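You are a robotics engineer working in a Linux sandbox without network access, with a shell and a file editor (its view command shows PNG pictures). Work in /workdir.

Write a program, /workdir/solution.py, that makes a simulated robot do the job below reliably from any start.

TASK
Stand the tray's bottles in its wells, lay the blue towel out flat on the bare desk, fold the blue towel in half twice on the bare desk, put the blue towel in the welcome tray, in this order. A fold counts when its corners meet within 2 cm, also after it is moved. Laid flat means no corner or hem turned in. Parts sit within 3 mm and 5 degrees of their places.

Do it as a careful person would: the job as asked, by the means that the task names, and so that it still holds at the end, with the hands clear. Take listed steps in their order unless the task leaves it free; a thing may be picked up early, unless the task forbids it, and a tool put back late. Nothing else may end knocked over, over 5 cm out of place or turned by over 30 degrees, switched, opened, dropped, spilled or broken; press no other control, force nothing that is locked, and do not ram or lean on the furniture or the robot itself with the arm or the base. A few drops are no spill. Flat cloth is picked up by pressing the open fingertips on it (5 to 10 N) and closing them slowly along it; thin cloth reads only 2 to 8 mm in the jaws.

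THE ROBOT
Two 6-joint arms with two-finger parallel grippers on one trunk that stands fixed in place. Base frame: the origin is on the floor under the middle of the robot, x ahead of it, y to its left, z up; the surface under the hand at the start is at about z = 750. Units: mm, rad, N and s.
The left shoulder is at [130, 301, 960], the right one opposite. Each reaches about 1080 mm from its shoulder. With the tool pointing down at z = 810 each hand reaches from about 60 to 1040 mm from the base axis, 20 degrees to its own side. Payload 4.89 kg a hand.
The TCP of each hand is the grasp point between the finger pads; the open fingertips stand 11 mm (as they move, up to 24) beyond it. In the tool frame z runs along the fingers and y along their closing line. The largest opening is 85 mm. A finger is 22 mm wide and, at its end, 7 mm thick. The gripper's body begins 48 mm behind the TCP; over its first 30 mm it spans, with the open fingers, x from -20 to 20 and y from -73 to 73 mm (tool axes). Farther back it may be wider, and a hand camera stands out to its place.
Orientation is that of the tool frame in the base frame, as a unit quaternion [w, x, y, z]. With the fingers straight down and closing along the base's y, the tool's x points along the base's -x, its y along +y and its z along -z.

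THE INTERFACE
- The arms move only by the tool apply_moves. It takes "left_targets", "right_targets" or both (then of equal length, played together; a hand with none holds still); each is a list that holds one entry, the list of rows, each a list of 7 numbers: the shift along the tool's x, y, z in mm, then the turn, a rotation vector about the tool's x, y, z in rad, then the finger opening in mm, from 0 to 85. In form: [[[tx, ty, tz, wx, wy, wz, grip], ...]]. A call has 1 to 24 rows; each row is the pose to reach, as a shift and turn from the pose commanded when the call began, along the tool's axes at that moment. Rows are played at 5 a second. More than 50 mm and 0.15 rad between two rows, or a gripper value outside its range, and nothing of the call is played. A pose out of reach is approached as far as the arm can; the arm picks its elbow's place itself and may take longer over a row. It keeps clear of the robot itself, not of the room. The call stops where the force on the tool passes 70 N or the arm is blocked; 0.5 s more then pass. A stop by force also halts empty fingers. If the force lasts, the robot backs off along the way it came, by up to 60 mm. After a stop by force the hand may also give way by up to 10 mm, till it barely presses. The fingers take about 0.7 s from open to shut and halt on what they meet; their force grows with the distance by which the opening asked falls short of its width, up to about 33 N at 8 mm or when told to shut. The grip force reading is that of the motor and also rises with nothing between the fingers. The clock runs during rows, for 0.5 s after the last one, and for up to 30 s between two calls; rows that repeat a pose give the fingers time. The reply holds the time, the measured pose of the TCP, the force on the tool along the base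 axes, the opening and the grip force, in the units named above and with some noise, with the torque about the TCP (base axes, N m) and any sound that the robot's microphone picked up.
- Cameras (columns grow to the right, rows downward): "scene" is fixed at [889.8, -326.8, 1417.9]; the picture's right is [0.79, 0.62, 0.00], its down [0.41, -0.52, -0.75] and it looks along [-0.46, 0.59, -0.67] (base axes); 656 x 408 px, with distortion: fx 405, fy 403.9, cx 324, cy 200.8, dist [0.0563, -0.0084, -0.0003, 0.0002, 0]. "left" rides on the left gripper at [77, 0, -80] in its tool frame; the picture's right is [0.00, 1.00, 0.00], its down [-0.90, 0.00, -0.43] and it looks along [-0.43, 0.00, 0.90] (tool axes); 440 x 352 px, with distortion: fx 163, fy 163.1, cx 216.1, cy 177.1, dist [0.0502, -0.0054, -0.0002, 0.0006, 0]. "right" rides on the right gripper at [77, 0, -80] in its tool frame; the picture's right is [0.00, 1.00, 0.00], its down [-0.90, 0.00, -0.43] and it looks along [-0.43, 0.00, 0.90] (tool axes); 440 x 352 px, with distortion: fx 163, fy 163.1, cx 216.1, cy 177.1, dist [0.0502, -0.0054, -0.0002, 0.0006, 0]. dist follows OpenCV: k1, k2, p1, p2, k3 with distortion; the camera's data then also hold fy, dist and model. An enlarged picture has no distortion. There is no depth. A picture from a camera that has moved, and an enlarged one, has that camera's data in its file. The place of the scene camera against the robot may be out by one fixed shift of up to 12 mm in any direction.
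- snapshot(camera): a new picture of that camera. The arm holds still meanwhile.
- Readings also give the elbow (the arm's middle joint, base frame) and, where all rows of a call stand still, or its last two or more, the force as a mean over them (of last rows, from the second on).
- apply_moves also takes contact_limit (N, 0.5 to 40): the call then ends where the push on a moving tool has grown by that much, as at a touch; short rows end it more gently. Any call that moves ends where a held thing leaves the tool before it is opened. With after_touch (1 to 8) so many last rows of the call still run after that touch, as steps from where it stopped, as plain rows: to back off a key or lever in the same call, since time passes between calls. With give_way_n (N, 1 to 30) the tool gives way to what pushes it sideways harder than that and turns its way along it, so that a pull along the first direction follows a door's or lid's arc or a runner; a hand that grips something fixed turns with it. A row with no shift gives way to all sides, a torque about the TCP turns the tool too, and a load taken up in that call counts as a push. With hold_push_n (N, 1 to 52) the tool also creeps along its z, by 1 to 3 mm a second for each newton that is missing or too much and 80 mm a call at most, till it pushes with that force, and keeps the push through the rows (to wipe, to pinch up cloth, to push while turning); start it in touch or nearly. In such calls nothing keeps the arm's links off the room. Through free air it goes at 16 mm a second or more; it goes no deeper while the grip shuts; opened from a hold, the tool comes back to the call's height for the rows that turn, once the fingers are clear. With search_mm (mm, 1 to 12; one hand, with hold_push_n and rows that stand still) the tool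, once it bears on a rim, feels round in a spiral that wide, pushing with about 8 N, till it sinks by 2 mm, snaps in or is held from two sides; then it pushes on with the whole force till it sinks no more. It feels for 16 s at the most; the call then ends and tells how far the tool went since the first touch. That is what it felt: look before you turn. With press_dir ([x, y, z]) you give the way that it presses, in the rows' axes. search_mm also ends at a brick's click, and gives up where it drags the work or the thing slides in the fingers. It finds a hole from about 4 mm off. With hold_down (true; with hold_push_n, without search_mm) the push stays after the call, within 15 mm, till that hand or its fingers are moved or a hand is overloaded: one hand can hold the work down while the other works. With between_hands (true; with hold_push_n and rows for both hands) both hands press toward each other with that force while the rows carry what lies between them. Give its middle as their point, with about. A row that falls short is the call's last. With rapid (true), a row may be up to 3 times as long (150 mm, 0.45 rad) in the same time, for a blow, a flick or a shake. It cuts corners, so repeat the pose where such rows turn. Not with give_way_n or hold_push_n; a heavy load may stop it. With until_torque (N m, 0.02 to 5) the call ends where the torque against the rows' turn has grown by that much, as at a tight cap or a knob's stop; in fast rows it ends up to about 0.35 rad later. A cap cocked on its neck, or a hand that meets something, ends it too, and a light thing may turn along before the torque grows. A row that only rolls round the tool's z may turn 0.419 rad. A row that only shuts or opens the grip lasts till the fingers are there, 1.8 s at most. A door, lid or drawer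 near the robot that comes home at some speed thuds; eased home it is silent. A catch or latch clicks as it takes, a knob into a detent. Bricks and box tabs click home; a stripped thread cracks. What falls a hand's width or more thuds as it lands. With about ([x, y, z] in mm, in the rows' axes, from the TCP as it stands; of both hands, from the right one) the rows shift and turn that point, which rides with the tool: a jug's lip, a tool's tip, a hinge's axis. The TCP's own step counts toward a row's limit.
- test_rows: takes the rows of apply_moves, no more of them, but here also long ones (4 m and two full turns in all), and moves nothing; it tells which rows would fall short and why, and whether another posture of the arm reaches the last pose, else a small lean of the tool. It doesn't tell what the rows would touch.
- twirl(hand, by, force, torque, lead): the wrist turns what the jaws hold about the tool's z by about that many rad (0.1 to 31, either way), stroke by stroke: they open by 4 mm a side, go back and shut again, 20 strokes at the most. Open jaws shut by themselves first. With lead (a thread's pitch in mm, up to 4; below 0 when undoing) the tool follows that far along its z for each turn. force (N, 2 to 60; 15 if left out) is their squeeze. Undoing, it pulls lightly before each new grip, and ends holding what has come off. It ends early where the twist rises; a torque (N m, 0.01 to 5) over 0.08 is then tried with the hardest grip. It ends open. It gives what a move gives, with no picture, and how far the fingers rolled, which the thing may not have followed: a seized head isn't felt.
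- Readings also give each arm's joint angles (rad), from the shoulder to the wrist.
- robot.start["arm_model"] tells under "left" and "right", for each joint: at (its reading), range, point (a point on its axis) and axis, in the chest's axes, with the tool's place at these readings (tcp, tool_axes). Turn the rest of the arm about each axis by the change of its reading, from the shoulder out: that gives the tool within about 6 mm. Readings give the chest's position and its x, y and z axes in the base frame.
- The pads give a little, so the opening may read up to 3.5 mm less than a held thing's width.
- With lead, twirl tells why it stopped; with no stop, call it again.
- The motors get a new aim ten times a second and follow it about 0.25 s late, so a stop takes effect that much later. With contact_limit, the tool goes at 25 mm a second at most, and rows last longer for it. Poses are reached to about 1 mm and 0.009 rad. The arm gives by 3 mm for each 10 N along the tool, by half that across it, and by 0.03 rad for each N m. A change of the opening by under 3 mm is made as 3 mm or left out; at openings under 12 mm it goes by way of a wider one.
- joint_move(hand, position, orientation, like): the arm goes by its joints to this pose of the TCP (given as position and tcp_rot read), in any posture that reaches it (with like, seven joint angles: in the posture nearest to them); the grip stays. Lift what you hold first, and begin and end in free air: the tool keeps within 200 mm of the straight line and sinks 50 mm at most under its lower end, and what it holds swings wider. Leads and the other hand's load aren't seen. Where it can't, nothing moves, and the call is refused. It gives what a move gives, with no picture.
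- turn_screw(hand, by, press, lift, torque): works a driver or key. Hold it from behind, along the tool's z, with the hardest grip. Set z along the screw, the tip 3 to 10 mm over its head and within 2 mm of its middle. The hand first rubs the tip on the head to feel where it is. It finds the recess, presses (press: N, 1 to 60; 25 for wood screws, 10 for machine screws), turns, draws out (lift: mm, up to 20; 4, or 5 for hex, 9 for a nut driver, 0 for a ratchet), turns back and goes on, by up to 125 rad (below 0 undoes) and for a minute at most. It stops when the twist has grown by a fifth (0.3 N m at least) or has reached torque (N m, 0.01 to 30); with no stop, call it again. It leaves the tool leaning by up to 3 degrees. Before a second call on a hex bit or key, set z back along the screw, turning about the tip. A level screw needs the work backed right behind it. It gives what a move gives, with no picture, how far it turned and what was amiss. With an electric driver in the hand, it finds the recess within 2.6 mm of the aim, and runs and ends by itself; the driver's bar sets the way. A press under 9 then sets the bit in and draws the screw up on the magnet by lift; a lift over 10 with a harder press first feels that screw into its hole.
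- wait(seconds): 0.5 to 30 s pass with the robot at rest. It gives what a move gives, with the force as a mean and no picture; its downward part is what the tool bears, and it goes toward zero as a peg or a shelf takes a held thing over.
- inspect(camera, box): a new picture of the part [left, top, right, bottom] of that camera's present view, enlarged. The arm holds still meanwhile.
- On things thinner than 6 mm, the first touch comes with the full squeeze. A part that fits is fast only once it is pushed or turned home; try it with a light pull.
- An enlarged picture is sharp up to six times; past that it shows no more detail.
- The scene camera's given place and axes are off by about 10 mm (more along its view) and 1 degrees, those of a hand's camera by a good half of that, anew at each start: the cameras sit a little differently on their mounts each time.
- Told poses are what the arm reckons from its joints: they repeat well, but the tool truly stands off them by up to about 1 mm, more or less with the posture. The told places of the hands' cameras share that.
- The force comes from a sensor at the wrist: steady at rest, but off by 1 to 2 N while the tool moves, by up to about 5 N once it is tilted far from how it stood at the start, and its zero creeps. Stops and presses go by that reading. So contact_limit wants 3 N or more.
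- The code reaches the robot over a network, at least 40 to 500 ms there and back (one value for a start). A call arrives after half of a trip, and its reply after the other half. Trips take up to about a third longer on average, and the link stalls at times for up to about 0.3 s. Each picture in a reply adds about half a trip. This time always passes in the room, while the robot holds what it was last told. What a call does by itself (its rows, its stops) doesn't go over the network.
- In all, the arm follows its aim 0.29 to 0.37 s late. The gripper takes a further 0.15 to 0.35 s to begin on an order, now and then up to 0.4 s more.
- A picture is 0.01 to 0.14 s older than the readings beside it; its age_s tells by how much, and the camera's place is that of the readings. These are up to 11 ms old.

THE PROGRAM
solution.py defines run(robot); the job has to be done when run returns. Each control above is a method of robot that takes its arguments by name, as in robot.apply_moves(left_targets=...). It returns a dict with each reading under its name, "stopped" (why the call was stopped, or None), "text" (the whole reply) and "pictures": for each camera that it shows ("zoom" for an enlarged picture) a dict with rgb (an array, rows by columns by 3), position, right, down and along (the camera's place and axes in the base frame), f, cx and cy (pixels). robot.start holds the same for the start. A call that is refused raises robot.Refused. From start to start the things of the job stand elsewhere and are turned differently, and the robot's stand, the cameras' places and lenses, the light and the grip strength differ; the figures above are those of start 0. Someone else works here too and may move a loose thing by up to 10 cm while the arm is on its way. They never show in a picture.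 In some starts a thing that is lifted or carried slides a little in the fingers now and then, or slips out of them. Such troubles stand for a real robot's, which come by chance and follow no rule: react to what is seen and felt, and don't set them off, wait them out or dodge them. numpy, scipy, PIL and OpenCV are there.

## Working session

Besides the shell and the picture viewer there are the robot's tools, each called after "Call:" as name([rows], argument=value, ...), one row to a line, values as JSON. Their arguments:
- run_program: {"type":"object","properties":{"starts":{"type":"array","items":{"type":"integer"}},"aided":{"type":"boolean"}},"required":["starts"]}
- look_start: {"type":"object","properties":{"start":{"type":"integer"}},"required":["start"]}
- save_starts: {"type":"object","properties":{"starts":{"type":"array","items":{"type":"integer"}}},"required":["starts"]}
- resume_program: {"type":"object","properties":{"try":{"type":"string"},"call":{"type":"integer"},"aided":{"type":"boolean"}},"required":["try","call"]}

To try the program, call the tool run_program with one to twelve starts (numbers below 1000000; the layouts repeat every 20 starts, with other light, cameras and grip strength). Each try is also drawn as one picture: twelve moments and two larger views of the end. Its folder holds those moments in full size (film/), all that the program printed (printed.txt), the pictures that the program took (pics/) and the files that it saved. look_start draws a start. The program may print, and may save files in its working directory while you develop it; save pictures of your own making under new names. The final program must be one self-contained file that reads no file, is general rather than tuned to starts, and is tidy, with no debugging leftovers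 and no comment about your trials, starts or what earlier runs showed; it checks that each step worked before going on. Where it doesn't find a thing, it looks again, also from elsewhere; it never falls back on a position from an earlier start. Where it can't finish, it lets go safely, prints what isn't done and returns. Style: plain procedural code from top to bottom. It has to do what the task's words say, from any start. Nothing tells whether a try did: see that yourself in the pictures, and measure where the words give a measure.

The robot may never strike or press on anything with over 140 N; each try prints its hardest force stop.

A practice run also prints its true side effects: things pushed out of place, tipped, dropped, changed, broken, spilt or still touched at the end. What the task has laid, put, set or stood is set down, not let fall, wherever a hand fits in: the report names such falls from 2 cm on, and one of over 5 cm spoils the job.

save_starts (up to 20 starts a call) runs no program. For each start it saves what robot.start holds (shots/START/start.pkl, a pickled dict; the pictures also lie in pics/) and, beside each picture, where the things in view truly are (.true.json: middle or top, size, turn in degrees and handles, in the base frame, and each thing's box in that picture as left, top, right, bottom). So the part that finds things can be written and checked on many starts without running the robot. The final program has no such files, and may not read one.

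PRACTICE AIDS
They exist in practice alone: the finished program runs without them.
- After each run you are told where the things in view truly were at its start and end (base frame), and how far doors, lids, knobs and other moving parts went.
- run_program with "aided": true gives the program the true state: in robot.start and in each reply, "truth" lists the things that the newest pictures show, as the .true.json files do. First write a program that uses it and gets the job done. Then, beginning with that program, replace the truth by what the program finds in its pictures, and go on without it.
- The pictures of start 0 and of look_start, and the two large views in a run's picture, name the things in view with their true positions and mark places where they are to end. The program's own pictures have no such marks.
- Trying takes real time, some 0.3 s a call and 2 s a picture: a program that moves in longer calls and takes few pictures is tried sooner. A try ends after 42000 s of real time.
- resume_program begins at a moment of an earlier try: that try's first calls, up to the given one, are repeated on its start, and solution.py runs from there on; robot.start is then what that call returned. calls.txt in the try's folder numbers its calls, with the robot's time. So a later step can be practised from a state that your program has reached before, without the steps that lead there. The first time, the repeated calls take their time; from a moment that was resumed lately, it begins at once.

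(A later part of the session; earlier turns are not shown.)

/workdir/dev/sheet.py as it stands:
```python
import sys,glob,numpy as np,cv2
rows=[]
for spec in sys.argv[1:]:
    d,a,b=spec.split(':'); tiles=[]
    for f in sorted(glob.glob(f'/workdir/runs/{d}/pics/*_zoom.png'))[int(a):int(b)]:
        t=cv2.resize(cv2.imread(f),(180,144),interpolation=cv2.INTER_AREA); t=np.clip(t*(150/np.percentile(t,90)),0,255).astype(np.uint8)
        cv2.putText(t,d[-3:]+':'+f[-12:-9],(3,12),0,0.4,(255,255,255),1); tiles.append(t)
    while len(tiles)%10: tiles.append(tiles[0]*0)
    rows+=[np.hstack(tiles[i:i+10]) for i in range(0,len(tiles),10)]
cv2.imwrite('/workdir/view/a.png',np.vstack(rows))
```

Call:
run_program(starts=[687,688,697,698,681,686,691,693,694,696,699,689])

```text
start 687: the program ran to its end; ended at 1167 s after 501 calls; force stops 0; side effects: none; picture: runs/109_start687/film.png
truly, at the start (base frame, mm): welcome tray middle [584.0, 155.0, 764.0], turned -91.0 degrees; mouthwash bottle middle [565.0, 260.0, 798.0], turned -91.0 degrees; mouthwash bottle middle [609.0, 187.0, 798.0], turned -91.0 degrees; mouthwash bottle middle [568.0, 116.0, 798.0], turned -91.0 degrees; blue towel middle [653.0, 527.0, 771.0], its own corners [[661.0, 571.0, 753.0], [729.0, 460.0, 753.0], [662.0, 410.0, 755.0], [546.0, 605.0, 753.0]], 30% lying open; bare desk top [665.0, 344.0, 750.0], turned -90.0 degrees; welcome tray top [584.0, 188.0, 756.0], turned -91.0 degrees
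truly, at the end (base frame, mm): welcome tray middle [583.0, 154.0, 764.0], turned -91.0 degrees; mouthwash bottle middle [518.0, 23.0, 798.0], turned -92.0 degrees; mouthwash bottle middle [582.0, 22.0, 798.0], turned -92.0 degrees; mouthwash bottle middle [646.0, 22.0, 798.0], turned -100.0 degrees; blue towel middle [583.0, 209.0, 768.0], its own corners [[651.0, 299.0, 777.0], [643.0, 309.0, 759.0], [652.0, 310.0, 766.0], [644.0, 306.0, 771.0]], 26% lying open; bare desk top [665.0, 344.0, 750.0], turned -90.0 degrees; welcome tray top [584.0, 187.0, 756.0], turned -91.0 degrees; white box middle [863.0, 100.0, 825.0], turned -93.0 degrees
Setback: stopped in row 4 (right hand): the held thing left the tool; the commanded pose is now the measured one
Done.

start 688: the program ran to its end; ended at 511 s after 226 calls; force stops 0; side effects: none; picture: runs/109_start688/film.png
truly, at the start (base frame, mm): welcome tray middle [587.0, 2.0, 764.0], turned -92.0 degrees; mouthwash bottle middle [570.0, 108.0, 798.0], turned -92.0 degrees; mouthwash bottle middle [613.0, 35.0, 798.0], turned -92.0 degrees; mouthwash bottle middle [571.0, -36.0, 798.0], turned -92.0 degrees; blue towel middle [620.0, 375.0, 772.0], its own corners [[626.0, 423.0, 753.0], [694.0, 312.0, 753.0], [633.0, 253.0, 771.0], [517.0, 467.0, 753.0]], 30% lying open; bare desk top [665.0, 194.0, 750.0], turned -90.0 degrees; welcome tray top [588.0, 35.0, 756.0], turned -92.0 degrees; white box middle [862.0, -50.0, 825.0], turned -93.0 degrees
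truly, at the end (base frame, mm): welcome tray middle [587.0, 2.0, 764.0], turned -92.0 degrees; mouthwash bottle middle [519.0, -128.0, 798.0], turned -100.0 degrees; mouthwash bottle middle [584.0, -129.0, 798.0], turned -95.0 degrees; mouthwash bottle middle [646.0, -132.0, 798.0], turned -103.0 degrees; blue towel middle [588.0, 46.0, 769.0], its own corners [[657.0, 142.0, 759.0], [655.0, 142.0, 780.0], [657.0, 139.0, 771.0], [661.0, 142.0, 765.0]], 25% lying open; bare desk top [665.0, 194.0, 750.0], turned -90.0 degrees; welcome tray top [588.0, 35.0, 756.0], turned -92.0 degrees; white box middle [862.0, -50.0, 825.0], turned -93.0 degrees
Done.

start 697: the program ran to its end; ended at 591 s after 271 calls; force stops 0; side effects: none; picture: runs/109_start697/film.png
truly, at the start (base frame, mm): welcome tray middle [580.0, 159.0, 764.0], turned 94.0 degrees; mouthwash bottle middle [607.0, 55.0, 798.0], turned 94.0 degrees; mouthwash bottle middle [557.0, 124.0, 798.0], turned 94.0 degrees; mouthwash bottle middle [592.0, 199.0, 798.0], turned 94.0 degrees; blue towel middle [618.0, 460.0, 771.0], its own corners [[625.0, 508.0, 753.0], [696.0, 398.0, 753.0], [622.0, 340.0, 755.0], [516.0, 547.0, 753.0]], 29% lying open; bare desk top [665.0, 294.0, 750.0], turned -90.0 degrees; welcome tray top [582.0, 126.0, 756.0], turned 94.0 degrees; white box middle [863.0, 50.0, 825.0], turned -93.0 degrees
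truly, at the end (base frame, mm): welcome tray middle [580.0, 159.0, 764.0], turned 94.0 degrees; mouthwash bottle middle [507.0, 286.0, 798.0], turned 99.0 degrees; mouthwash bottle middle [571.0, 291.0, 798.0], turned 104.0 degrees; mouthwash bottle middle [635.0, 294.0, 798.0], turned 85.0 degrees; blue towel middle [584.0, 151.0, 768.0], its own corners [[652.0, 250.0, 764.0], [647.0, 254.0, 766.0], [648.0, 249.0, 776.0], [651.0, 243.0, 759.0]], 25% lying open; bare desk top [665.0, 294.0, 750.0], turned -90.0 degrees; welcome tray top [582.0, 126.0, 756.0], turned 94.0 degrees; white box middle [863.0, 50.0, 825.0], turned -93.0 degrees
Done.

start 698: the program ran to its end; ended at 527 s after 231 calls; force stops 0; side effects: none; picture: runs/109_start698/film.png
truly, at the start (base frame, mm): welcome tray middle [558.0, -6.0, 764.0], turned 93.0 degrees; mouthwash bottle middle [583.0, -110.0, 798.0], turned 93.0 degrees; mouthwash bottle middle [534.0, -40.0, 798.0], turned 93.0 degrees; mouthwash bottle middle [571.0, 34.0, 798.0], turned 93.0 degrees; blue towel middle [585.0, 377.0, 771.0], its own corners [[588.0, 424.0, 753.0], [656.0, 312.0, 753.0], [591.0, 261.0, 754.0], [476.0, 460.0, 753.0]], 28% lying open; bare desk top [615.0, 194.0, 750.0], turned -90.0 degrees; welcome tray top [559.0, -39.0, 756.0], turned 93.0 degrees; white box middle [812.0, -50.0, 825.0], turned -93.0 degrees
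truly, at the end (base frame, mm): welcome tray middle [558.0, -6.0, 764.0], turned 93.0 degrees; mouthwash bottle middle [487.0, 123.0, 798.0], turned 102.0 degrees; mouthwash bottle middle [551.0, 126.0, 798.0], turned 98.0 degrees; mouthwash bottle middle [614.0, 128.0, 798.0], turned 84.0 degrees; blue towel middle [560.0, -19.0, 769.0], its own corners [[621.0, 76.0, 759.0], [625.0, 79.0, 778.0], [627.0, 75.0, 770.0], [628.0, 81.0, 765.0]], 25% lying open; bare desk top [615.0, 194.0, 750.0], turned -90.0 degrees; welcome tray top [559.0, -39.0, 756.0], turned 93.0 degrees; white box middle [812.0, -50.0, 825.0], turned -93.0 degrees
Done.

start 681: the program ran to its end; ended at 1317 s after 543 calls; force stops 0; side effects: none; picture: runs/109_start681/film.png
truly, at the start (base frame, mm): welcome tray middle [497.0, 210.0, 764.0], turned -94.0 degrees; mouthwash bottle middle [485.0, 316.0, 798.0], turned -94.0 degrees; mouthwash bottle middle [525.0, 241.0, 798.0], turned -94.0 degrees; mouthwash bottle middle [479.0, 172.0, 798.0], turned -94.0 degrees; blue towel middle [519.0, 466.0, 772.0], its own corners [[527.0, 509.0, 753.0], [595.0, 401.0, 753.0], [514.0, 347.0, 790.0], [412.0, 546.0, 753.0]], 30% lying open; bare desk top [565.0, 294.0, 750.0], turned -90.0 degrees; welcome tray top [500.0, 243.0, 756.0], turned -94.0 degrees; white box middle [763.0, 50.0, 825.0], turned -93.0 degrees
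truly, at the end (base frame, mm): welcome tray middle [497.0, 189.0, 764.0], turned -92.0 degrees; mouthwash bottle middle [428.0, 60.0, 798.0], turned -99.0 degrees; mouthwash bottle middle [492.0, 58.0, 798.0], turned -85.0 degrees; mouthwash bottle middle [556.0, 56.0, 798.0], turned -98.0 degrees; blue towel middle [500.0, 234.0, 769.0], its own corners [[561.0, 328.0, 759.0], [576.0, 323.0, 780.0], [577.0, 326.0, 770.0], [570.0, 327.0, 764.0]], 26% lying open; bare desk top [565.0, 294.0, 750.0], turned -90.0 degrees; welcome tray top [498.0, 222.0, 756.0], turned -92.0 degrees; white box middle [763.0, 50.0, 825.0], turned -93.0 degrees
Setback: stopped in row 6 (right hand): the held thing left the tool; the commanded pose is now the measured one
Setback: the towel slipped out of the jaws
Setback: stopped in row 12 (left hand): the held thing left the tool; the commanded pose is now the measured one
Done.

start 686: the program ran to its end; ended at 1554 s after 547 calls; force stops 0; side effects: none; picture: runs/109_start686/film.png
truly, at the start (base frame, mm): welcome tray middle [629.0, 148.0, 764.0], turned -84.0 degrees; mouthwash bottle middle [598.0, 250.0, 798.0], turned -84.0 degrees; mouthwash bottle middle [650.0, 183.0, 798.0], turned -84.0 degrees; mouthwash bottle middle [618.0, 107.0, 798.0], turned -84.0 degrees; blue towel middle [717.0, 511.0, 771.0], its own corners [[723.0, 557.0, 753.0], [794.0, 447.0, 753.0], [730.0, 392.0, 758.0], [614.0, 594.0, 754.0]], 29% lying open; bare desk top [715.0, 344.0, 750.0], turned -90.0 degrees; welcome tray top [625.0, 180.0, 756.0], turned -84.0 degrees; white box middle [912.0, 100.0, 825.0], turned -93.0 degrees
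truly, at the end (base frame, mm): welcome tray middle [629.0, 148.0, 764.0], turned -84.0 degrees; mouthwash bottle middle [578.0, 10.0, 798.0], turned -78.0 degrees; mouthwash bottle middle [642.0, 17.0, 798.0], turned -77.0 degrees; mouthwash bottle middle [706.0, 23.0, 798.0], turned -91.0 degrees; blue towel middle [625.0, 197.0, 768.0], its own corners [[681.0, 294.0, 777.0], [683.0, 299.0, 759.0], [686.0, 301.0, 765.0], [678.0, 301.0, 772.0]], 26% lying open; bare desk top [715.0, 344.0, 750.0], turned -90.0 degrees; welcome tray top [625.0, 180.0, 756.0], turned -84.0 degrees; white box middle [912.0, 100.0, 825.0], turned -93.0 degrees
Setback: the corners of the first fold do not meet
Setback: stopped in row 13 (right hand): the held thing left the tool; the commanded pose is now the measured one
Setback: stopped in row 14 (right hand): the held thing left the tool; the commanded pose is now the measured one
Setback: the corners of the first fold do not meet
Done.

start 691: the program ran to its end; ended at 323 s after 223 calls; force stops 0; side effects: none; picture: runs/109_start691/film.png
truly, at the start (base frame, mm): welcome tray middle [497.0, -68.0, 764.0], turned -94.0 degrees; mouthwash bottle middle [484.0, 38.0, 798.0], turned -94.0 degrees; mouthwash bottle middle [524.0, -37.0, 798.0], turned -94.0 degrees; mouthwash bottle middle [479.0, -106.0, 798.0], turned -94.0 degrees; blue towel middle [510.0, 312.0, 770.0], its own corners [[518.0, 358.0, 753.0], [584.0, 251.0, 754.0], [512.0, 190.0, 762.0], [403.0, 392.0, 753.0]], 31% lying open; bare desk top [565.0, 144.0, 750.0], turned -90.0 degrees; welcome tray top [499.0, -35.0, 756.0], turned -94.0 degrees; white box middle [762.0, -100.0, 825.0], turned -93.0 degrees
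truly, at the end (base frame, mm): welcome tray middle [523.0, -81.0, 764.0], turned -86.0 degrees; mouthwash bottle middle [567.0, -65.0, 798.0], turned -98.0 degrees; mouthwash bottle middle [532.0, -212.0, 798.0], turned -82.0 degrees; mouthwash bottle middle [596.0, -208.0, 798.0], turned -91.0 degrees; blue towel middle [510.0, 312.0, 770.0], its own corners [[518.0, 358.0, 753.0], [584.0, 251.0, 754.0], [512.0, 190.0, 762.0], [403.0, 392.0, 753.0]], 31% lying open; bare desk top [565.0, 144.0, 750.0], turned -90.0 degrees; welcome tray top [521.0, -48.0, 756.0], turned -86.0 degrees
Setback: a hand fell short
Setback: a hand fell short
Setback: a hand fell short
Setback: a hand fell short
Setback: a hand fell short
Setback: a hand fell short
Setback: a hand fell short
Setback: a hand fell short
Not done: stand the bottles in the wells, lay the towel out flat, fold the towel twice, put the towel in the tray

start 693: the program ran to its end; ended at 570 s after 229 calls; force stops 0; side effects: none; picture: runs/109_start693/film.png
truly, at the start (base frame, mm): welcome tray middle [517.0, 40.0, 764.0], turned -90.0 degrees; mouthwash bottle middle [496.0, 145.0, 798.0], turned -90.0 degrees; mouthwash bottle middle [542.0, 73.0, 798.0], turned -90.0 degrees; mouthwash bottle middle [502.0, 1.0, 798.0], turned -90.0 degrees; blue towel middle [605.0, 416.0, 771.0], its own corners [[613.0, 463.0, 753.0], [676.0, 350.0, 754.0], [613.0, 300.0, 755.0], [508.0, 508.0, 753.0]], 30% lying open; bare desk top [615.0, 244.0, 750.0], turned -90.0 degrees; welcome tray top [517.0, 73.0, 756.0], turned -90.0 degrees; white box middle [812.0, 0.0, 825.0], turned -93.0 degrees
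truly, at the end (base frame, mm): welcome tray middle [517.0, 40.0, 764.0], turned -90.0 degrees; mouthwash bottle middle [454.0, -92.0, 798.0], turned -90.0 degrees; mouthwash bottle middle [517.0, -91.0, 798.0], turned -90.0 degrees; mouthwash bottle middle [581.0, -91.0, 798.0], turned -99.0 degrees; blue towel middle [518.0, 88.0, 768.0], its own corners [[585.0, 179.0, 759.0], [592.0, 181.0, 774.0], [582.0, 187.0, 770.0], [589.0, 180.0, 765.0]], 26% lying open; bare desk top [615.0, 244.0, 750.0], turned -90.0 degrees; welcome tray top [517.0, 73.0, 756.0], turned -90.0 degrees; white box middle [812.0, 0.0, 825.0], turned -93.0 degrees
Done.

start 694: the program ran to its end; ended at 540 s after 242 calls; force stops 0; side effects: none; picture: runs/109_start694/film.png
truly, at the start (base frame, mm): welcome tray middle [607.0, 49.0, 764.0], turned -87.0 degrees; mouthwash bottle middle [582.0, 153.0, 798.0], turned -87.0 degrees; mouthwash bottle middle [630.0, 84.0, 798.0], turned -87.0 degrees; mouthwash bottle middle [594.0, 10.0, 798.0], turned -87.0 degrees; blue towel middle [632.0, 411.0, 770.0], its own corners [[643.0, 458.0, 753.0], [713.0, 347.0, 753.0], [641.0, 303.0, 756.0], [535.0, 494.0, 753.0]], 28% lying open; bare desk top [665.0, 244.0, 750.0], turned -90.0 degrees; welcome tray top [606.0, 82.0, 756.0], turned -87.0 degrees; white box middle [862.0, 0.0, 825.0], turned -93.0 degrees
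truly, at the end (base frame, mm): welcome tray middle [607.0, 49.0, 764.0], turned -87.0 degrees; mouthwash bottle middle [551.0, -86.0, 798.0], turned -85.0 degrees; mouthwash bottle middle [615.0, -83.0, 798.0], turned -84.0 degrees; mouthwash bottle middle [678.0, -79.0, 798.0], turned -55.0 degrees; blue towel middle [605.0, 96.0, 769.0], its own corners [[666.0, 194.0, 759.0], [673.0, 193.0, 776.0], [666.0, 190.0, 770.0], [671.0, 195.0, 765.0]], 25% lying open; bare desk top [665.0, 244.0, 750.0], turned -90.0 degrees; welcome tray top [606.0, 82.0, 756.0], turned -87.0 degrees; white box middle [862.0, 0.0, 825.0], turned -93.0 degrees
Setback: stopped in row 8 (right hand): the held thing left the tool; the commanded pose is now the measured one
Done.

start 696: the program ran to its end; ended at 528 s after 228 calls; force stops 0; side effects: none; picture: runs/109_start696/film.png
truly, at the start (base frame, mm): welcome tray middle [627.0, 4.0, 764.0], turned -88.0 degrees; mouthwash bottle middle [605.0, 109.0, 798.0], turned -88.0 degrees; mouthwash bottle middle [651.0, 38.0, 798.0], turned -88.0 degrees; mouthwash bottle middle [613.0, -35.0, 798.0], turned -88.0 degrees; blue towel middle [702.0, 373.0, 771.0], its own corners [[705.0, 419.0, 753.0], [773.0, 308.0, 754.0], [709.0, 256.0, 753.0], [595.0, 458.0, 753.0]], 28% lying open; bare desk top [715.0, 194.0, 750.0], turned -90.0 degrees; welcome tray top [626.0, 37.0, 756.0], turned -88.0 degrees
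truly, at the end (base frame, mm): welcome tray middle [627.0, 4.0, 764.0], turned -89.0 degrees; mouthwash bottle middle [566.0, -130.0, 798.0], turned -88.0 degrees; mouthwash bottle middle [630.0, -127.0, 798.0], turned -88.0 degrees; mouthwash bottle middle [695.0, -126.0, 798.0], turned -97.0 degrees; blue towel middle [625.0, 49.0, 768.0], its own corners [[694.0, 147.0, 765.0], [692.0, 149.0, 771.0], [687.0, 144.0, 777.0], [688.0, 146.0, 759.0]], 26% lying open; bare desk top [715.0, 194.0, 750.0], turned -90.0 degrees; welcome tray top [627.0, 37.0, 756.0], turned -89.0 degrees; white box middle [912.0, -50.0, 825.0], turned -93.0 degrees
Done.

start 699: the program ran to its end; ended at 743 s after 309 calls; force stops 0; side effects: none; picture: runs/109_start699/film.png
truly, at the start (base frame, mm): welcome tray middle [532.0, 152.0, 764.0], turned -93.0 degrees; mouthwash bottle middle [517.0, 258.0, 798.0], turned -93.0 degrees; mouthwash bottle middle [559.0, 184.0, 798.0], turned -93.0 degrees; mouthwash bottle middle [515.0, 114.0, 798.0], turned -93.0 degrees; blue towel middle [585.0, 527.0, 771.0], its own corners [[588.0, 574.0, 753.0], [656.0, 462.0, 753.0], [591.0, 411.0, 754.0], [476.0, 610.0, 753.0]], 28% lying open; bare desk top [615.0, 344.0, 750.0], turned -90.0 degrees; welcome tray top [534.0, 185.0, 756.0], turned -93.0 degrees
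truly, at the end (base frame, mm): welcome tray middle [532.0, 152.0, 764.0], turned -93.0 degrees; mouthwash bottle middle [460.0, 25.0, 798.0], turned -99.0 degrees; mouthwash bottle middle [524.0, 21.0, 798.0], turned -86.0 degrees; mouthwash bottle middle [588.0, 17.0, 798.0], turned -97.0 degrees; blue towel middle [530.0, 195.0, 769.0], its own corners [[597.0, 293.0, 764.0], [598.0, 289.0, 774.0], [586.0, 295.0, 776.0], [594.0, 295.0, 759.0]], 25% lying open; bare desk top [615.0, 344.0, 750.0], turned -90.0 degrees; welcome tray top [533.0, 185.0, 756.0], turned -93.0 degrees; white box middle [813.0, 100.0, 825.0], turned -93.0 degrees
Done.

start 689: the program ran to its end; ended at 1324 s after 584 calls; force stops 0; side effects: none; picture: runs/109_start689/film.png
truly, at the start (base frame, mm): welcome tray middle [634.0, 104.0, 764.0], turned -85.0 degrees; mouthwash bottle middle [605.0, 207.0, 798.0], turned -85.0 degrees; mouthwash bottle middle [656.0, 140.0, 798.0], turned -85.0 degrees; mouthwash bottle middle [623.0, 64.0, 798.0], turned -85.0 degrees; blue towel middle [661.0, 470.0, 770.0], its own corners [[664.0, 518.0, 753.0], [737.0, 417.0, 754.0], [690.0, 352.0, 753.0], [551.0, 549.0, 754.0]], 31% lying open; bare desk top [715.0, 294.0, 750.0], turned -90.0 degrees; welcome tray top [631.0, 137.0, 756.0], turned -85.0 degrees
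truly, at the end (base frame, mm): welcome tray middle [634.0, 104.0, 764.0], turned -85.0 degrees; mouthwash bottle middle [581.0, -32.0, 798.0], turned -79.0 degrees; mouthwash bottle middle [645.0, -27.0, 798.0], turned -78.0 degrees; mouthwash bottle middle [709.0, -21.0, 798.0], turned -94.0 degrees; blue towel middle [632.0, 158.0, 769.0], its own corners [[702.0, 249.0, 775.0], [688.0, 254.0, 759.0], [698.0, 254.0, 763.0], [708.0, 257.0, 769.0]], 27% lying open; bare desk top [715.0, 294.0, 750.0], turned -90.0 degrees; welcome tray top [631.0, 137.0, 756.0], turned -85.0 degrees; white box middle [913.0, 50.0, 825.0], turned -93.0 degrees
Setback: the towel's corners do not meet
Setback: the corners of the first fold do not meet
Done.
```

```bash
cd /workdir; cat > dev/ends_109.txt <<'EOF'
687 [[651.0, 299.0, 777.0], [643.0, 309.0, 759.0], [652.0, 310.0, 766.0], [644.0, 306.0, 771.0]]
688 [[657.0, 142.0, 759.0], [655.0, 142.0, 780.0], [657.0, 139.0, 771.0], [661.0, 142.0, 765.0]]
697 [[652.0, 250.0, 764.0], [647.0, 254.0, 766.0], [648.0, 249.0, 776.0], [651.0, 243.0, 759.0]]
698 [[621.0, 76.0, 759.0], [625.0, 79.0, 778.0], [627.0, 75.0, 770.0], [628.0, 81.0, 765.0]]
681 [[561.0, 328.0, 759.0], [576.0, 323.0, 780.0], [577.0, 326.0, 770.0], [570.0, 327.0, 764.0]]
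686 [[681.0, 294.0, 777.0], [683.0, 299.0, 759.0], [686.0, 301.0, 765.0], [678.0, 301.0, 772.0]]
693 [[585.0, 179.0, 759.0], [592.0, 181.0, 774.0], [582.0, 187.0, 770.0], [589.0, 180.0, 765.0]]
694 [[666.0, 194.0, 759.0], [673.0, 193.0, 776.0], [666.0, 190.0, 770.0], [671.0, 195.0, 765.0]]
696 [[694.0, 147.0, 765.0], [692.0, 149.0, 771.0], [687.0, 144.0, 777.0], [688.0, 146.0, 759.0]]
699 [[597.0, 293.0, 764.0], [598.0, 289.0, 774.0], [586.0, 295.0, 776.0], [594.0, 295.0, 759.0]]
689 [[702.0, 249.0, 775.0], [688.0, 254.0, 759.0], [698.0, 254.0, 763.0], [708.0, 257.0, 769.0]]
EOF
python3 dev/ends.py < dev/ends_109.txt; sed -n 60,225p runs/109_start691/calls.txt | awk '{printf "%s:%s:%s ", $1,$2,substr($4,1,4)}'; echo; cat src/c_tray.py; sed -n 1,90p src/d_bottles.py
```

```text
687 XY 12.8 3D 22.1 [[9, 1, 7], [1, -3, 12], [8, -10, 18]]
688 XY 6.0 3D 21.1 [[4, 0, 6], [0, -3, 12], [-2, 0, 21]]
697 XY 11.7 3D 18.3 [[1, 7, 5], [-4, 11, 7], [-3, 6, 17]]
698 XY 8.6 3D 19.6 [[7, 5, 6], [6, -1, 11], [4, 3, 19]]
681 XY 16.1 3D 26.3 [[9, -1, 5], [16, -2, 11], [15, -5, 21]]
686 XY 8.6 3D 18.8 [[3, 2, 6], [-5, 2, 13], [-2, -5, 18]]
693 XY 11.7 3D 16.7 [[4, 1, 6], [-3, 8, 11], [7, 2, 15]]
694 XY 7.6 3D 18.4 [[5, 1, 6], [0, -4, 11], [7, -1, 17]]
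696 XY 7.6 3D 18.1 [[6, 1, 6], [4, 3, 12], [-1, -2, 18]]
699 XY 13.4 3D 18.8 [[3, -2, 5], [4, -6, 15], [-8, 0, 17]]
689 XY 20.2 3D 22.6 [[10, 0, 4], [20, 3, 10], [14, -5, 16]]
60:98.5:appl 61:99.3:appl 62:101.2:appl 63:102.7:appl 64:103.6:appl 65:105.5:appl 66:105.5:insp 67:107.5:appl 68:107.6:insp 69:109.1:appl 70:109.2:insp 71:113.3:appl 72:115.2:appl 73:118.3:appl 74:118.3:insp 75:120.2:appl 76:122.9:appl 77:123.8:appl 78:125.7:appl 79:127.2:appl 80:128.1:appl 81:130.2:appl 82:130.2:insp 83:132.2:appl 84:132.3:insp 85:133.8:appl 86:133.8:insp 87:138.0:appl 88:140.5:appl 89:143.2:appl 90:143.2:insp 91:144.4:appl 92:147.3:appl 93:147.3:insp 94:150.2:appl 95:151.9:appl 96:156.0:appl 97:157.9:appl 98:159.4:appl 99:160.3:appl 100:162.0:appl 101:162.1:insp 102:163.8:appl 103:163.9:insp 104:165.4:appl 105:165.5:insp 106:169.6:appl 107:171.5:appl 108:173.8:appl 109:173.8:insp 110:175.8:appl 111:178.4:appl 112:179.3:appl 113:181.2:appl 114:182.7:appl 115:183.6:appl 116:185.5:appl 117:185.5:insp 118:187.5:appl 119:187.5:insp 120:189.4:appl 121:189.4:insp 122:191.2:appl 123:191.3:insp 124:193.1:appl 125:193.2:insp 126:195.0:appl 127:195.0:insp 128:196.9:appl 129:196.9:insp 130:199.4:appl 131:199.4:insp 132:201.0:appl 133:201.0:insp 134:205.1:appl 135:206.8:appl 136:209.9:appl 137:209.9:insp 138:211.1:appl 139:214.0:appl 140:214.0:insp 141:216.9:appl 142:218.6:appl 143:222.7:appl 144:224.6:appl 145:226.1:appl 146:227.0:appl 147:228.7:appl 148:228.8:insp 149:230.7:appl 150:230.8:insp 151:233.1:appl 152:234.2:wait 153:236.3:appl 154:237.2:appl 155:239.5:appl 156:239.5:insp 157:241.5:appl 158:241.5:insp 159:243.6:appl 160:244.7:wait 161:246.6:appl 162:247.7:appl 163:250.0:appl 164:250.1:insp 165:252.1:appl 166:252.1:insp 167:254.0:appl 168:255.1:wait 169:257.2:appl 170:258.2:appl 171:260.5:appl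 172:260.5:insp 173:262.5:appl 174:262.6:insp 175:264.5:appl 176:265.6:wait 177:267.7:appl 178:268.6:appl 179:270.9:appl 180:270.9:insp 181:272.9:appl 182:273.0:insp 183:274.9:appl 184:276.0:wait 185:278.1:appl 186:279.2:appl 187:281.5:appl 188:281.6:insp 189:283.6:appl 190:283.6:insp 191:285.4:appl 192:285.5:insp 193:287.5:appl 194:287.5:insp 195:289.4:appl 196:289.4:insp 197:291.2:appl 198:291.3:insp 199:293.3:appl 200:294.4:wait 201:296.5:appl 202:297.4:appl 203:299.7:appl 204:299.7:insp 205:301.7:appl 206:301.8:insp 207:303.8:appl 208:304.9:wait 209:306.8:appl 210:307.9:appl 211:310.2:appl 212:310.3:insp 213:312.3:appl 214:312.3:insp 215:314.2:appl 216:314.2:insp 217:316.0:appl 218:316.1:insp 219:318.0:appl 220:319.1:wait 221:321.2:appl 222:322.1:appl 223:323.0:appl 


# ---------------------------------------------------------------- the tray and the desk

def overview(h, xy):
    travel({h: [rise(h, 900), (at(xy, 1120), down(0, 0.15), 85)]}, rest=1)
    return picture(h, [65, 5, 375, 253])


def standing_bottles(pic):
    return [on_level(pic, cap, CAP_LEVEL) for cap in caps(pic)]


def wells_in(pic):
    """The row of wells, whether they are empty or hold a bottle."""
    return row_of_three(empty_wells(pic) + standing_bottles(pic))


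def search_wells():
    for xy in ((590, 30), (590, 240), (590, -170), (500, 130), (680, 130), (500, -80), (680, -80)):
        pic = overview("right", xy)
        wells = wells_in(pic)
        if wells is not None:
            return wells
    raise Trouble("the tray's wells were not found")


def colour_gains(pics, wells):
    """The gains that take the colour cast out of these pictures, judged by the wood between the wells."""
    wood = at([(wells[1] + well) / 2 + offset for well in wells[::2] for offset in product((-8, 0, 8), repeat=2)], WELL_MOUTH)
    colour = np.median([[sample(pic, channel, wood) for channel in channels(pic)] for pic in pics], axis=(0, 2))
    return pics[0]["gains"] * TRAY_COLOUR * colour[1] / colour


def calibrate():
    """Finds how each hand camera sits on its mount, and its colour cast, from pictures of the wells taken from several sides."""
    for _ in range(3):
        wells, views = search_wells(), []
        for h in ("right", "left"):
            for yaw, lean, distance in ((0, 0.26, 350), (-1.3, 0.26, 250), (0, 0.45, 260), (0, 0, 240), (1.3, 0.26, 250)):
                try:
                    pic = look_at(h, at(wells[1], TRAY_RIM), distance, 90, yaw, lean)
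                except Trouble:
                    continue
                row = row_of_three(empty_wells(pic))
                if row is not None:
                    views.append((h, pic, project(pic, at(row, WELL_MOUTH))))
            park(h)

        def misfit(v):
            fixes = {"left": v[:6], "right": v[6:12]}
            gaps = [2 * (on_level(corrected(pic, fixes[h]), pixels, WELL_MOUTH + v[12]).ravel() - v[13:]) for h, pic, pixels in views]
            return np.r_[np.concatenate(gaps), v[:12] / 4, 2 * v[12], 3 * (norm(v[13:15] - v[17:]) - 2 * WELL_PITCH)]

        if all(sum(view[0] == h for view in views) >= 3 for h in HANDS):
            fit = least_squares(misfit, np.r_[np.zeros(13), wells.ravel()], loss="soft_l1")
            log("calibrate", len(views), str(fit.x[:13].round(1).tolist()), np.abs(fit.fun[:-14]).max().round(1))  # dev
            if np.abs(fit.fun[:-14]).max() < 6:
                wells = fit.x[13:].reshape(3, 2)
                for h, fix in zip(HANDS, (fit.x[:6], fit.x[6:12])):
                    hand[h].update(fix=fix, gains=colour_gains([pic for owner, pic, _ in views if owner == h], wells))
                return wells
    raise Trouble("the pictures of the wells do not agree")


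def note_tray(wells, axis):
    """Notes where the tray stands; axis points roughly from its wells to its middle."""
    square = across(unit(wells[2] - wells[0]))
    axis = square * np.sign(square @ axis)
    middle = wells.mean(0) + WELLS_FROM_MIDDLE * axis
    reach = np.abs(np.c_[axis, across(axis)]) @ TRAY_HALF
    world["tray"] = {"wells": wells, "axis": axis, "middle": middle, "low": middle - reach, "high": middle + reach}
    world["tray_end"] = max(middle[1] + reach[1], wells[:, 1].max() + 78)


def find_tray(wells):
    """Notes the tray; its compartment lies on the side of the wells where the bottles are."""
    pic = look_at("right", at(wells[1], TRAY_RIM), 380, 140)
    offsets = on_level(pic, np.argwhere(bottle_masks(pic)[0])[:, ::-1], TRAY_RIM) - wells[1]
    axis = across(unit(wells[2] - wells[0]))
    near = (np.abs(offsets @ across(axis)) < 120) & (np.abs(offsets @ axis) < 320)
    if not near.any():
        raise Trouble("no bottles were seen in the tray")
    note_tray(wells, axis * np.median(offsets[near] @ axis))


def desk_edge(pic, axis, span, stretch):
    """The coordinate, within span along this base axis, of the clearest straight edge that runs over the stretch."""
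    ours, others = np.arange(*span, 1.0), np.arange(*stretch, 5.0)
    grid = np.stack(np.meshgrid(ours, others, indexing="ij"), -1)
    grid = at(grid[..., ::-1] if axis else grid, DESK)
    red, green, blue = (np.log(sample(pic, c, grid) + 8) for c in channels(pic))
    steps = [gaussian_filter1d(layer, 3, axis=0, order=1, mode="nearest") for layer in (green - blue, (red + green) / 4)]
    strength = np.abs(np.median(np.sum(steps, axis=0) * in_view(pic, grid, 3), axis=1))
    return ours[strength.argmax()] if strength.max() > 0.012 else None


def find_desk():
    """Notes the desk's front edge and its end at the wall."""
    low, high = world["tray"]["low"], world["tray"]["high"]
    for y in (400, 300, 480):
        pic = overview("left", (low[0] + 190, high[1] + y))
        front = desk_edge(pic, 0, (low[0] - 130, low[0] + 20), (high[1] + 30, high[1] + 480))
        wall = desk_edge(pic, 1, (high[1] + 440, high[1] + 800), (low[0] + 20, low[0] + 300))
        if front and wall:
            world.update(front=front, wall=wall)
            return
    raise Trouble("the desk's edges were not found")


# ---------------------------------------------------------------- the bottles

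def look_at_tray():
    """Notes where the tray is now; gives its empty wells and the bottles that are not in a well."""
    for attempt in range(4):
        axis = world["tray"]["axis"]
        if attempt:
            note_tray(search_wells(), axis)
        pic = look_at("right", at(world["tray"]["middle"] - 15 * axis, 840), 280 + 30 * attempt, 105 + 12 * attempt)
        wells = wells_in(pic)
        if wells is not None:
            note_tray(wells, axis)
            bottles = standing_bottles(pic)
            empty = [well for well in wells if all(norm(well - bottle) > 10 for bottle in bottles)]
            loose = [bottle for bottle in bottles if norm(wells - bottle).min() > 10]
            log("tray", rel(wells[1]), "loose", rel(loose) if loose else "", "empty", len(empty), tray_truth(wells, bottles))  # dev
            if len(loose) >= len(empty) or loose and attempt > 1:
                return empty, loose
    raise Trouble("a bottle or the tray was not found")


def lying_bottle(pic, cap):
    """The middle of the bottle with this cap and the way from its foot to its cap, if it lies on its side."""
    red, _, blue = channels(pic)
    green, level = bottle_masks(pic)[0], TRAY_FLOOR + 22
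    top = on_level(pic, cap, level)
    ways = toward(np.linspace(0, 2 * np.pi, 180, endpoint=False)).T

    def share(mask, distances):
        patch = np.array(list(product(distances, np.linspace(-12, 12, 9))))
        points = top - patch[:, :1] * ways[:, None] + patch[:, 1:] * across(ways)[:, None]
        return sample(pic, mask.astype(float), at(points, level)).mean(1)

    shoulder, label = share(green, [14, 17]), share(~green & (red < 1.5 * blue), [32, 42])
    foot = share(green, [60, 65, 70]) * (shoulder > 0.4) * (label > 0.6)
    if foot.max() < 0.5:
        return None
    way = unit(ways[foot > 0.8 * foot.max()].sum(0))
    return top - 35 * way, way


def open_and_rise():
    """Opens the right hand a little and draws it back along its fingers."""
    p, R = hand["right"]["p"], hand["right"]["R"]
    move("right", grip=46, rest=3)
    travel({"right": [(p - 70 * R[:, 2], None, None)]}, speed=100)
    travel({"right": [rise("right", 900)]})


def grip_bottle():
    """Shuts the right hand; it opens again unless it then holds something as wide as a bottle."""
    move("right", grip=0, rest=2)
    log("grip", hands())  # dev
    if abs(hand["right"]["opening"] - BOTTLE_WIDTH) > 4:
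        raise Trouble("the jaws missed the bottle")


def take_standing(pic, bottle, others):
    """Grips a standing bottle, with the fingers as far from the other bottles and the towel as they can be."""
    cloth = towel_mask(pic).astype(float)

    def room(yaw):
        fingers = bottle + np.linspace(-60, 60, 13)[:, None] * across(toward(yaw))
        walls = np.abs((fingers[3:-3] - compartment()) @ tray_axes()) - COMPARTMENT_HALF
        gap = min([norm(fingers - other).min() for other in others] + [45])
        return gap - 30 * sample(pic, cloth, at(fingers[3:-3], 790)).max() - 10 * (walls.max() > -5) - 4 * abs(yaw)

    yaw = max(np.linspace(-1.4, 1.2, 14), key=room)
    travel({"right": [(at(bottle, 900), down(yaw), 52), (at(bottle, 880), None, None)]}, rest=1)
    if all(norm(seen - bottle) > 11 for seen in standing_bottles(picture("right", [150, 130, 290, 242]))):
        raise Moved("the bottle is no longer where it was")
    if touch_down("right", TRAY_FLOOR + BOTTLE_GRIP) and hand["right"]["p"][2] > TRAY_FLOOR + BOTTLE_GRIP + 6:
        raise Trouble("a finger met something beside the bottle")
    grip_bottle()


def take_lying(middle, R):
    """Grips a lying bottle; one that lies against the tray's wall is first rolled off it."""
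    lean = np.arccos(np.clip(-R[2, 2], 0, 1))
    p = at(middle, TRAY_FLOOR + 2 + 11 * (np.sin(lean) + np.cos(lean))) - 12 * R[:, 2]
    travel({"right": [rise("right", 900), (at(p, 900), R, 46), (p + 45 * UP, None, None)]})
    for _ in range(3):
        touch_down("right", p[2] - 9)
        if hand["right"]["p"][2] < p[2] + 6:
            break
        inward = R[:, 1] * np.sign(R[:2, 1] @ (compartment() - middle))
        move("right", hand["right"]["p"] + 3 * UP + 9 * inward, speed=25)
    move("right", hand["right"]["p"] + 2 * UP)
```

```bash
cd /workdir && for f in $(ls runs/109_start691/pics/*_zoom.json | tail -22); do echo ${f: -13:3} $(cut -c1-150 $f); done; python3 dev/sheet.py 109_start691:13:60
```

```text
177 {"position": [564.0, -89.4, 1119.4], "right": [0.0097, 1.0, -0.0005], "down": [0.9832, -0.0096, 0.1826], "along": [0.1826, -0.0022, -0.9832], "f": 345
179 {"position": [525.2, 29.7, 1210.0], "right": [0.0019, 1.0, -0.0019], "down": [0.9573, -0.0012, 0.2892], "along": [0.2892, -0.0024, -0.9572], "f": 238.
186 {"position": [563.7, -89.0, 1119.7], "right": [0.0021, 1.0, -0.0028], "down": [0.9819, -0.0015, 0.1891], "along": [0.1891, -0.0031, -0.9819], "f": 345
188 {"position": [524.1, 30.0, 1209.9], "right": [0.0009, 1.0, -0.0045], "down": [0.956, 0.0004, 0.2933], "along": [0.2934, -0.0046, -0.956], "f": 238.7,
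195 {"position": [563.8, -89.6, 1120.1], "right": [0.0009, 1.0, -0.0033], "down": [0.9827, -0.0003, 0.1853], "along": [0.1853, -0.0034, -0.9827], "f": 345
197 {"position": [523.5, 30.5, 1210.3], "right": [0.0002, 1.0, -0.0036], "down": [0.955, 0.0009, 0.2966], "along": [0.2965, -0.0036, -0.955], "f": 238.7,
203 {"position": [563.2, -89.2, 1118.5], "right": [0.0024, 1.0, -0.001], "down": [0.9822, -0.0021, 0.1877], "along": [0.1877, -0.0015, -0.9822], "f": 345.
205 {"position": [524.7, 29.7, 1210.7], "right": [0.002, 1.0, 0.0029], "down": [0.9566, -0.0028, 0.2912], "along": [0.2912, 0.0021, -0.9566], "f": 238.7,
212 {"position": [562.7, -90.3, 1120.2], "right": [0.003, 1.0, -0.0023], "down": [0.9827, -0.0026, 0.1848], "along": [0.1848, -0.0028, -0.9827], "f": 345.
214 {"position": [524.7, 29.8, 1209.4], "right": [0.0023, 1.0, 0.0003], "down": [0.9557, -0.0023, 0.2944], "along": [0.2944, -0.0004, -0.9557], "f": 238.7
221 {"position": [563.9, -89.7, 1119.3], "right": [0.0031, 1.0, 0.0009], "down": [0.9831, -0.0031, 0.1832], "along": [0.1832, 0.0003, -0.9831], "f": 345.9
223 {"position": [524.5, 29.4, 1210.6], "right": [0.0027, 1.0, 0.0001], "down": [0.9575, -0.0027, 0.2883], "along": [0.2883, -0.0006, -0.9576], "f": 238.7
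225 {"position": [522.5, -97.4, 1149.0], "right": [0.0034, 1.0, -0.001], "down": [0.9816, -0.0032, 0.1908], "along": [0.1908, -0.0017, -0.9816], "f": 311.
227 {"position": [523.3, 29.6, 1210.1], "right": [0.0033, 1.0, 0.0027], "down": [0.9555, -0.0039, 0.2948], "along": [0.2948, 0.0016, -0.9556], "f": 238.7,
229 {"position": [524.8, -96.3, 1180.2], "right": [0.0026, 1.0, -0.0069], "down": [0.9831, -0.0012, 0.1829], "along": [0.1829, -0.0074, -0.9831], "f": 283
231 {"position": [525.1, 29.1, 1210.2], "right": [-0.0028, 1.0, 0.0024], "down": [0.9578, 0.0021, 0.2873], "along": [0.2873, 0.003, -0.9578], "f": 238.7,
238 {"position": [524.6, -96.9, 1119.7], "right": [-0.0012, 1.0, 0.0002], "down": [0.9826, 0.0011, 0.1859], "along": [0.1859, 0.0004, -0.9826], "f": 345.9
240 {"position": [524.0, 30.3, 1209.2], "right": [0.0048, 1.0, -0.0017], "down": [0.9558, -0.0042, 0.2941], "along": [0.2941, -0.003, -0.9558], "f": 238.7
247 {"position": [525.1, -97.0, 1119.0], "right": [-0.0015, 1.0, 0.0041], "down": [0.9815, 0.0007, 0.1913], "along": [0.1913, 0.0043, -0.9815], "f": 345.9
249 {"position": [524.9, 30.1, 1210.3], "right": [-0.0021, 1.0, -0.0061], "down": [0.9576, 0.0037, 0.288], "along": [0.288, -0.0052, -0.9576], "f": 238.7,
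251 {"position": [522.3, -97.2, 1149.6], "right": [0.002, 1.0, 0.0011], "down": [0.9827, -0.0022, 0.185], "along": [0.185, 0.0007, -0.9827], "f": 311.3, "
253 {"position": [525.0, 29.7, 1210.4], "right": [0.0026, 1.0, -0.0027], "down": [0.9574, -0.0017, 0.2888], "along": [0.2888, -0.0033, -0.9574], "f": 238.
```

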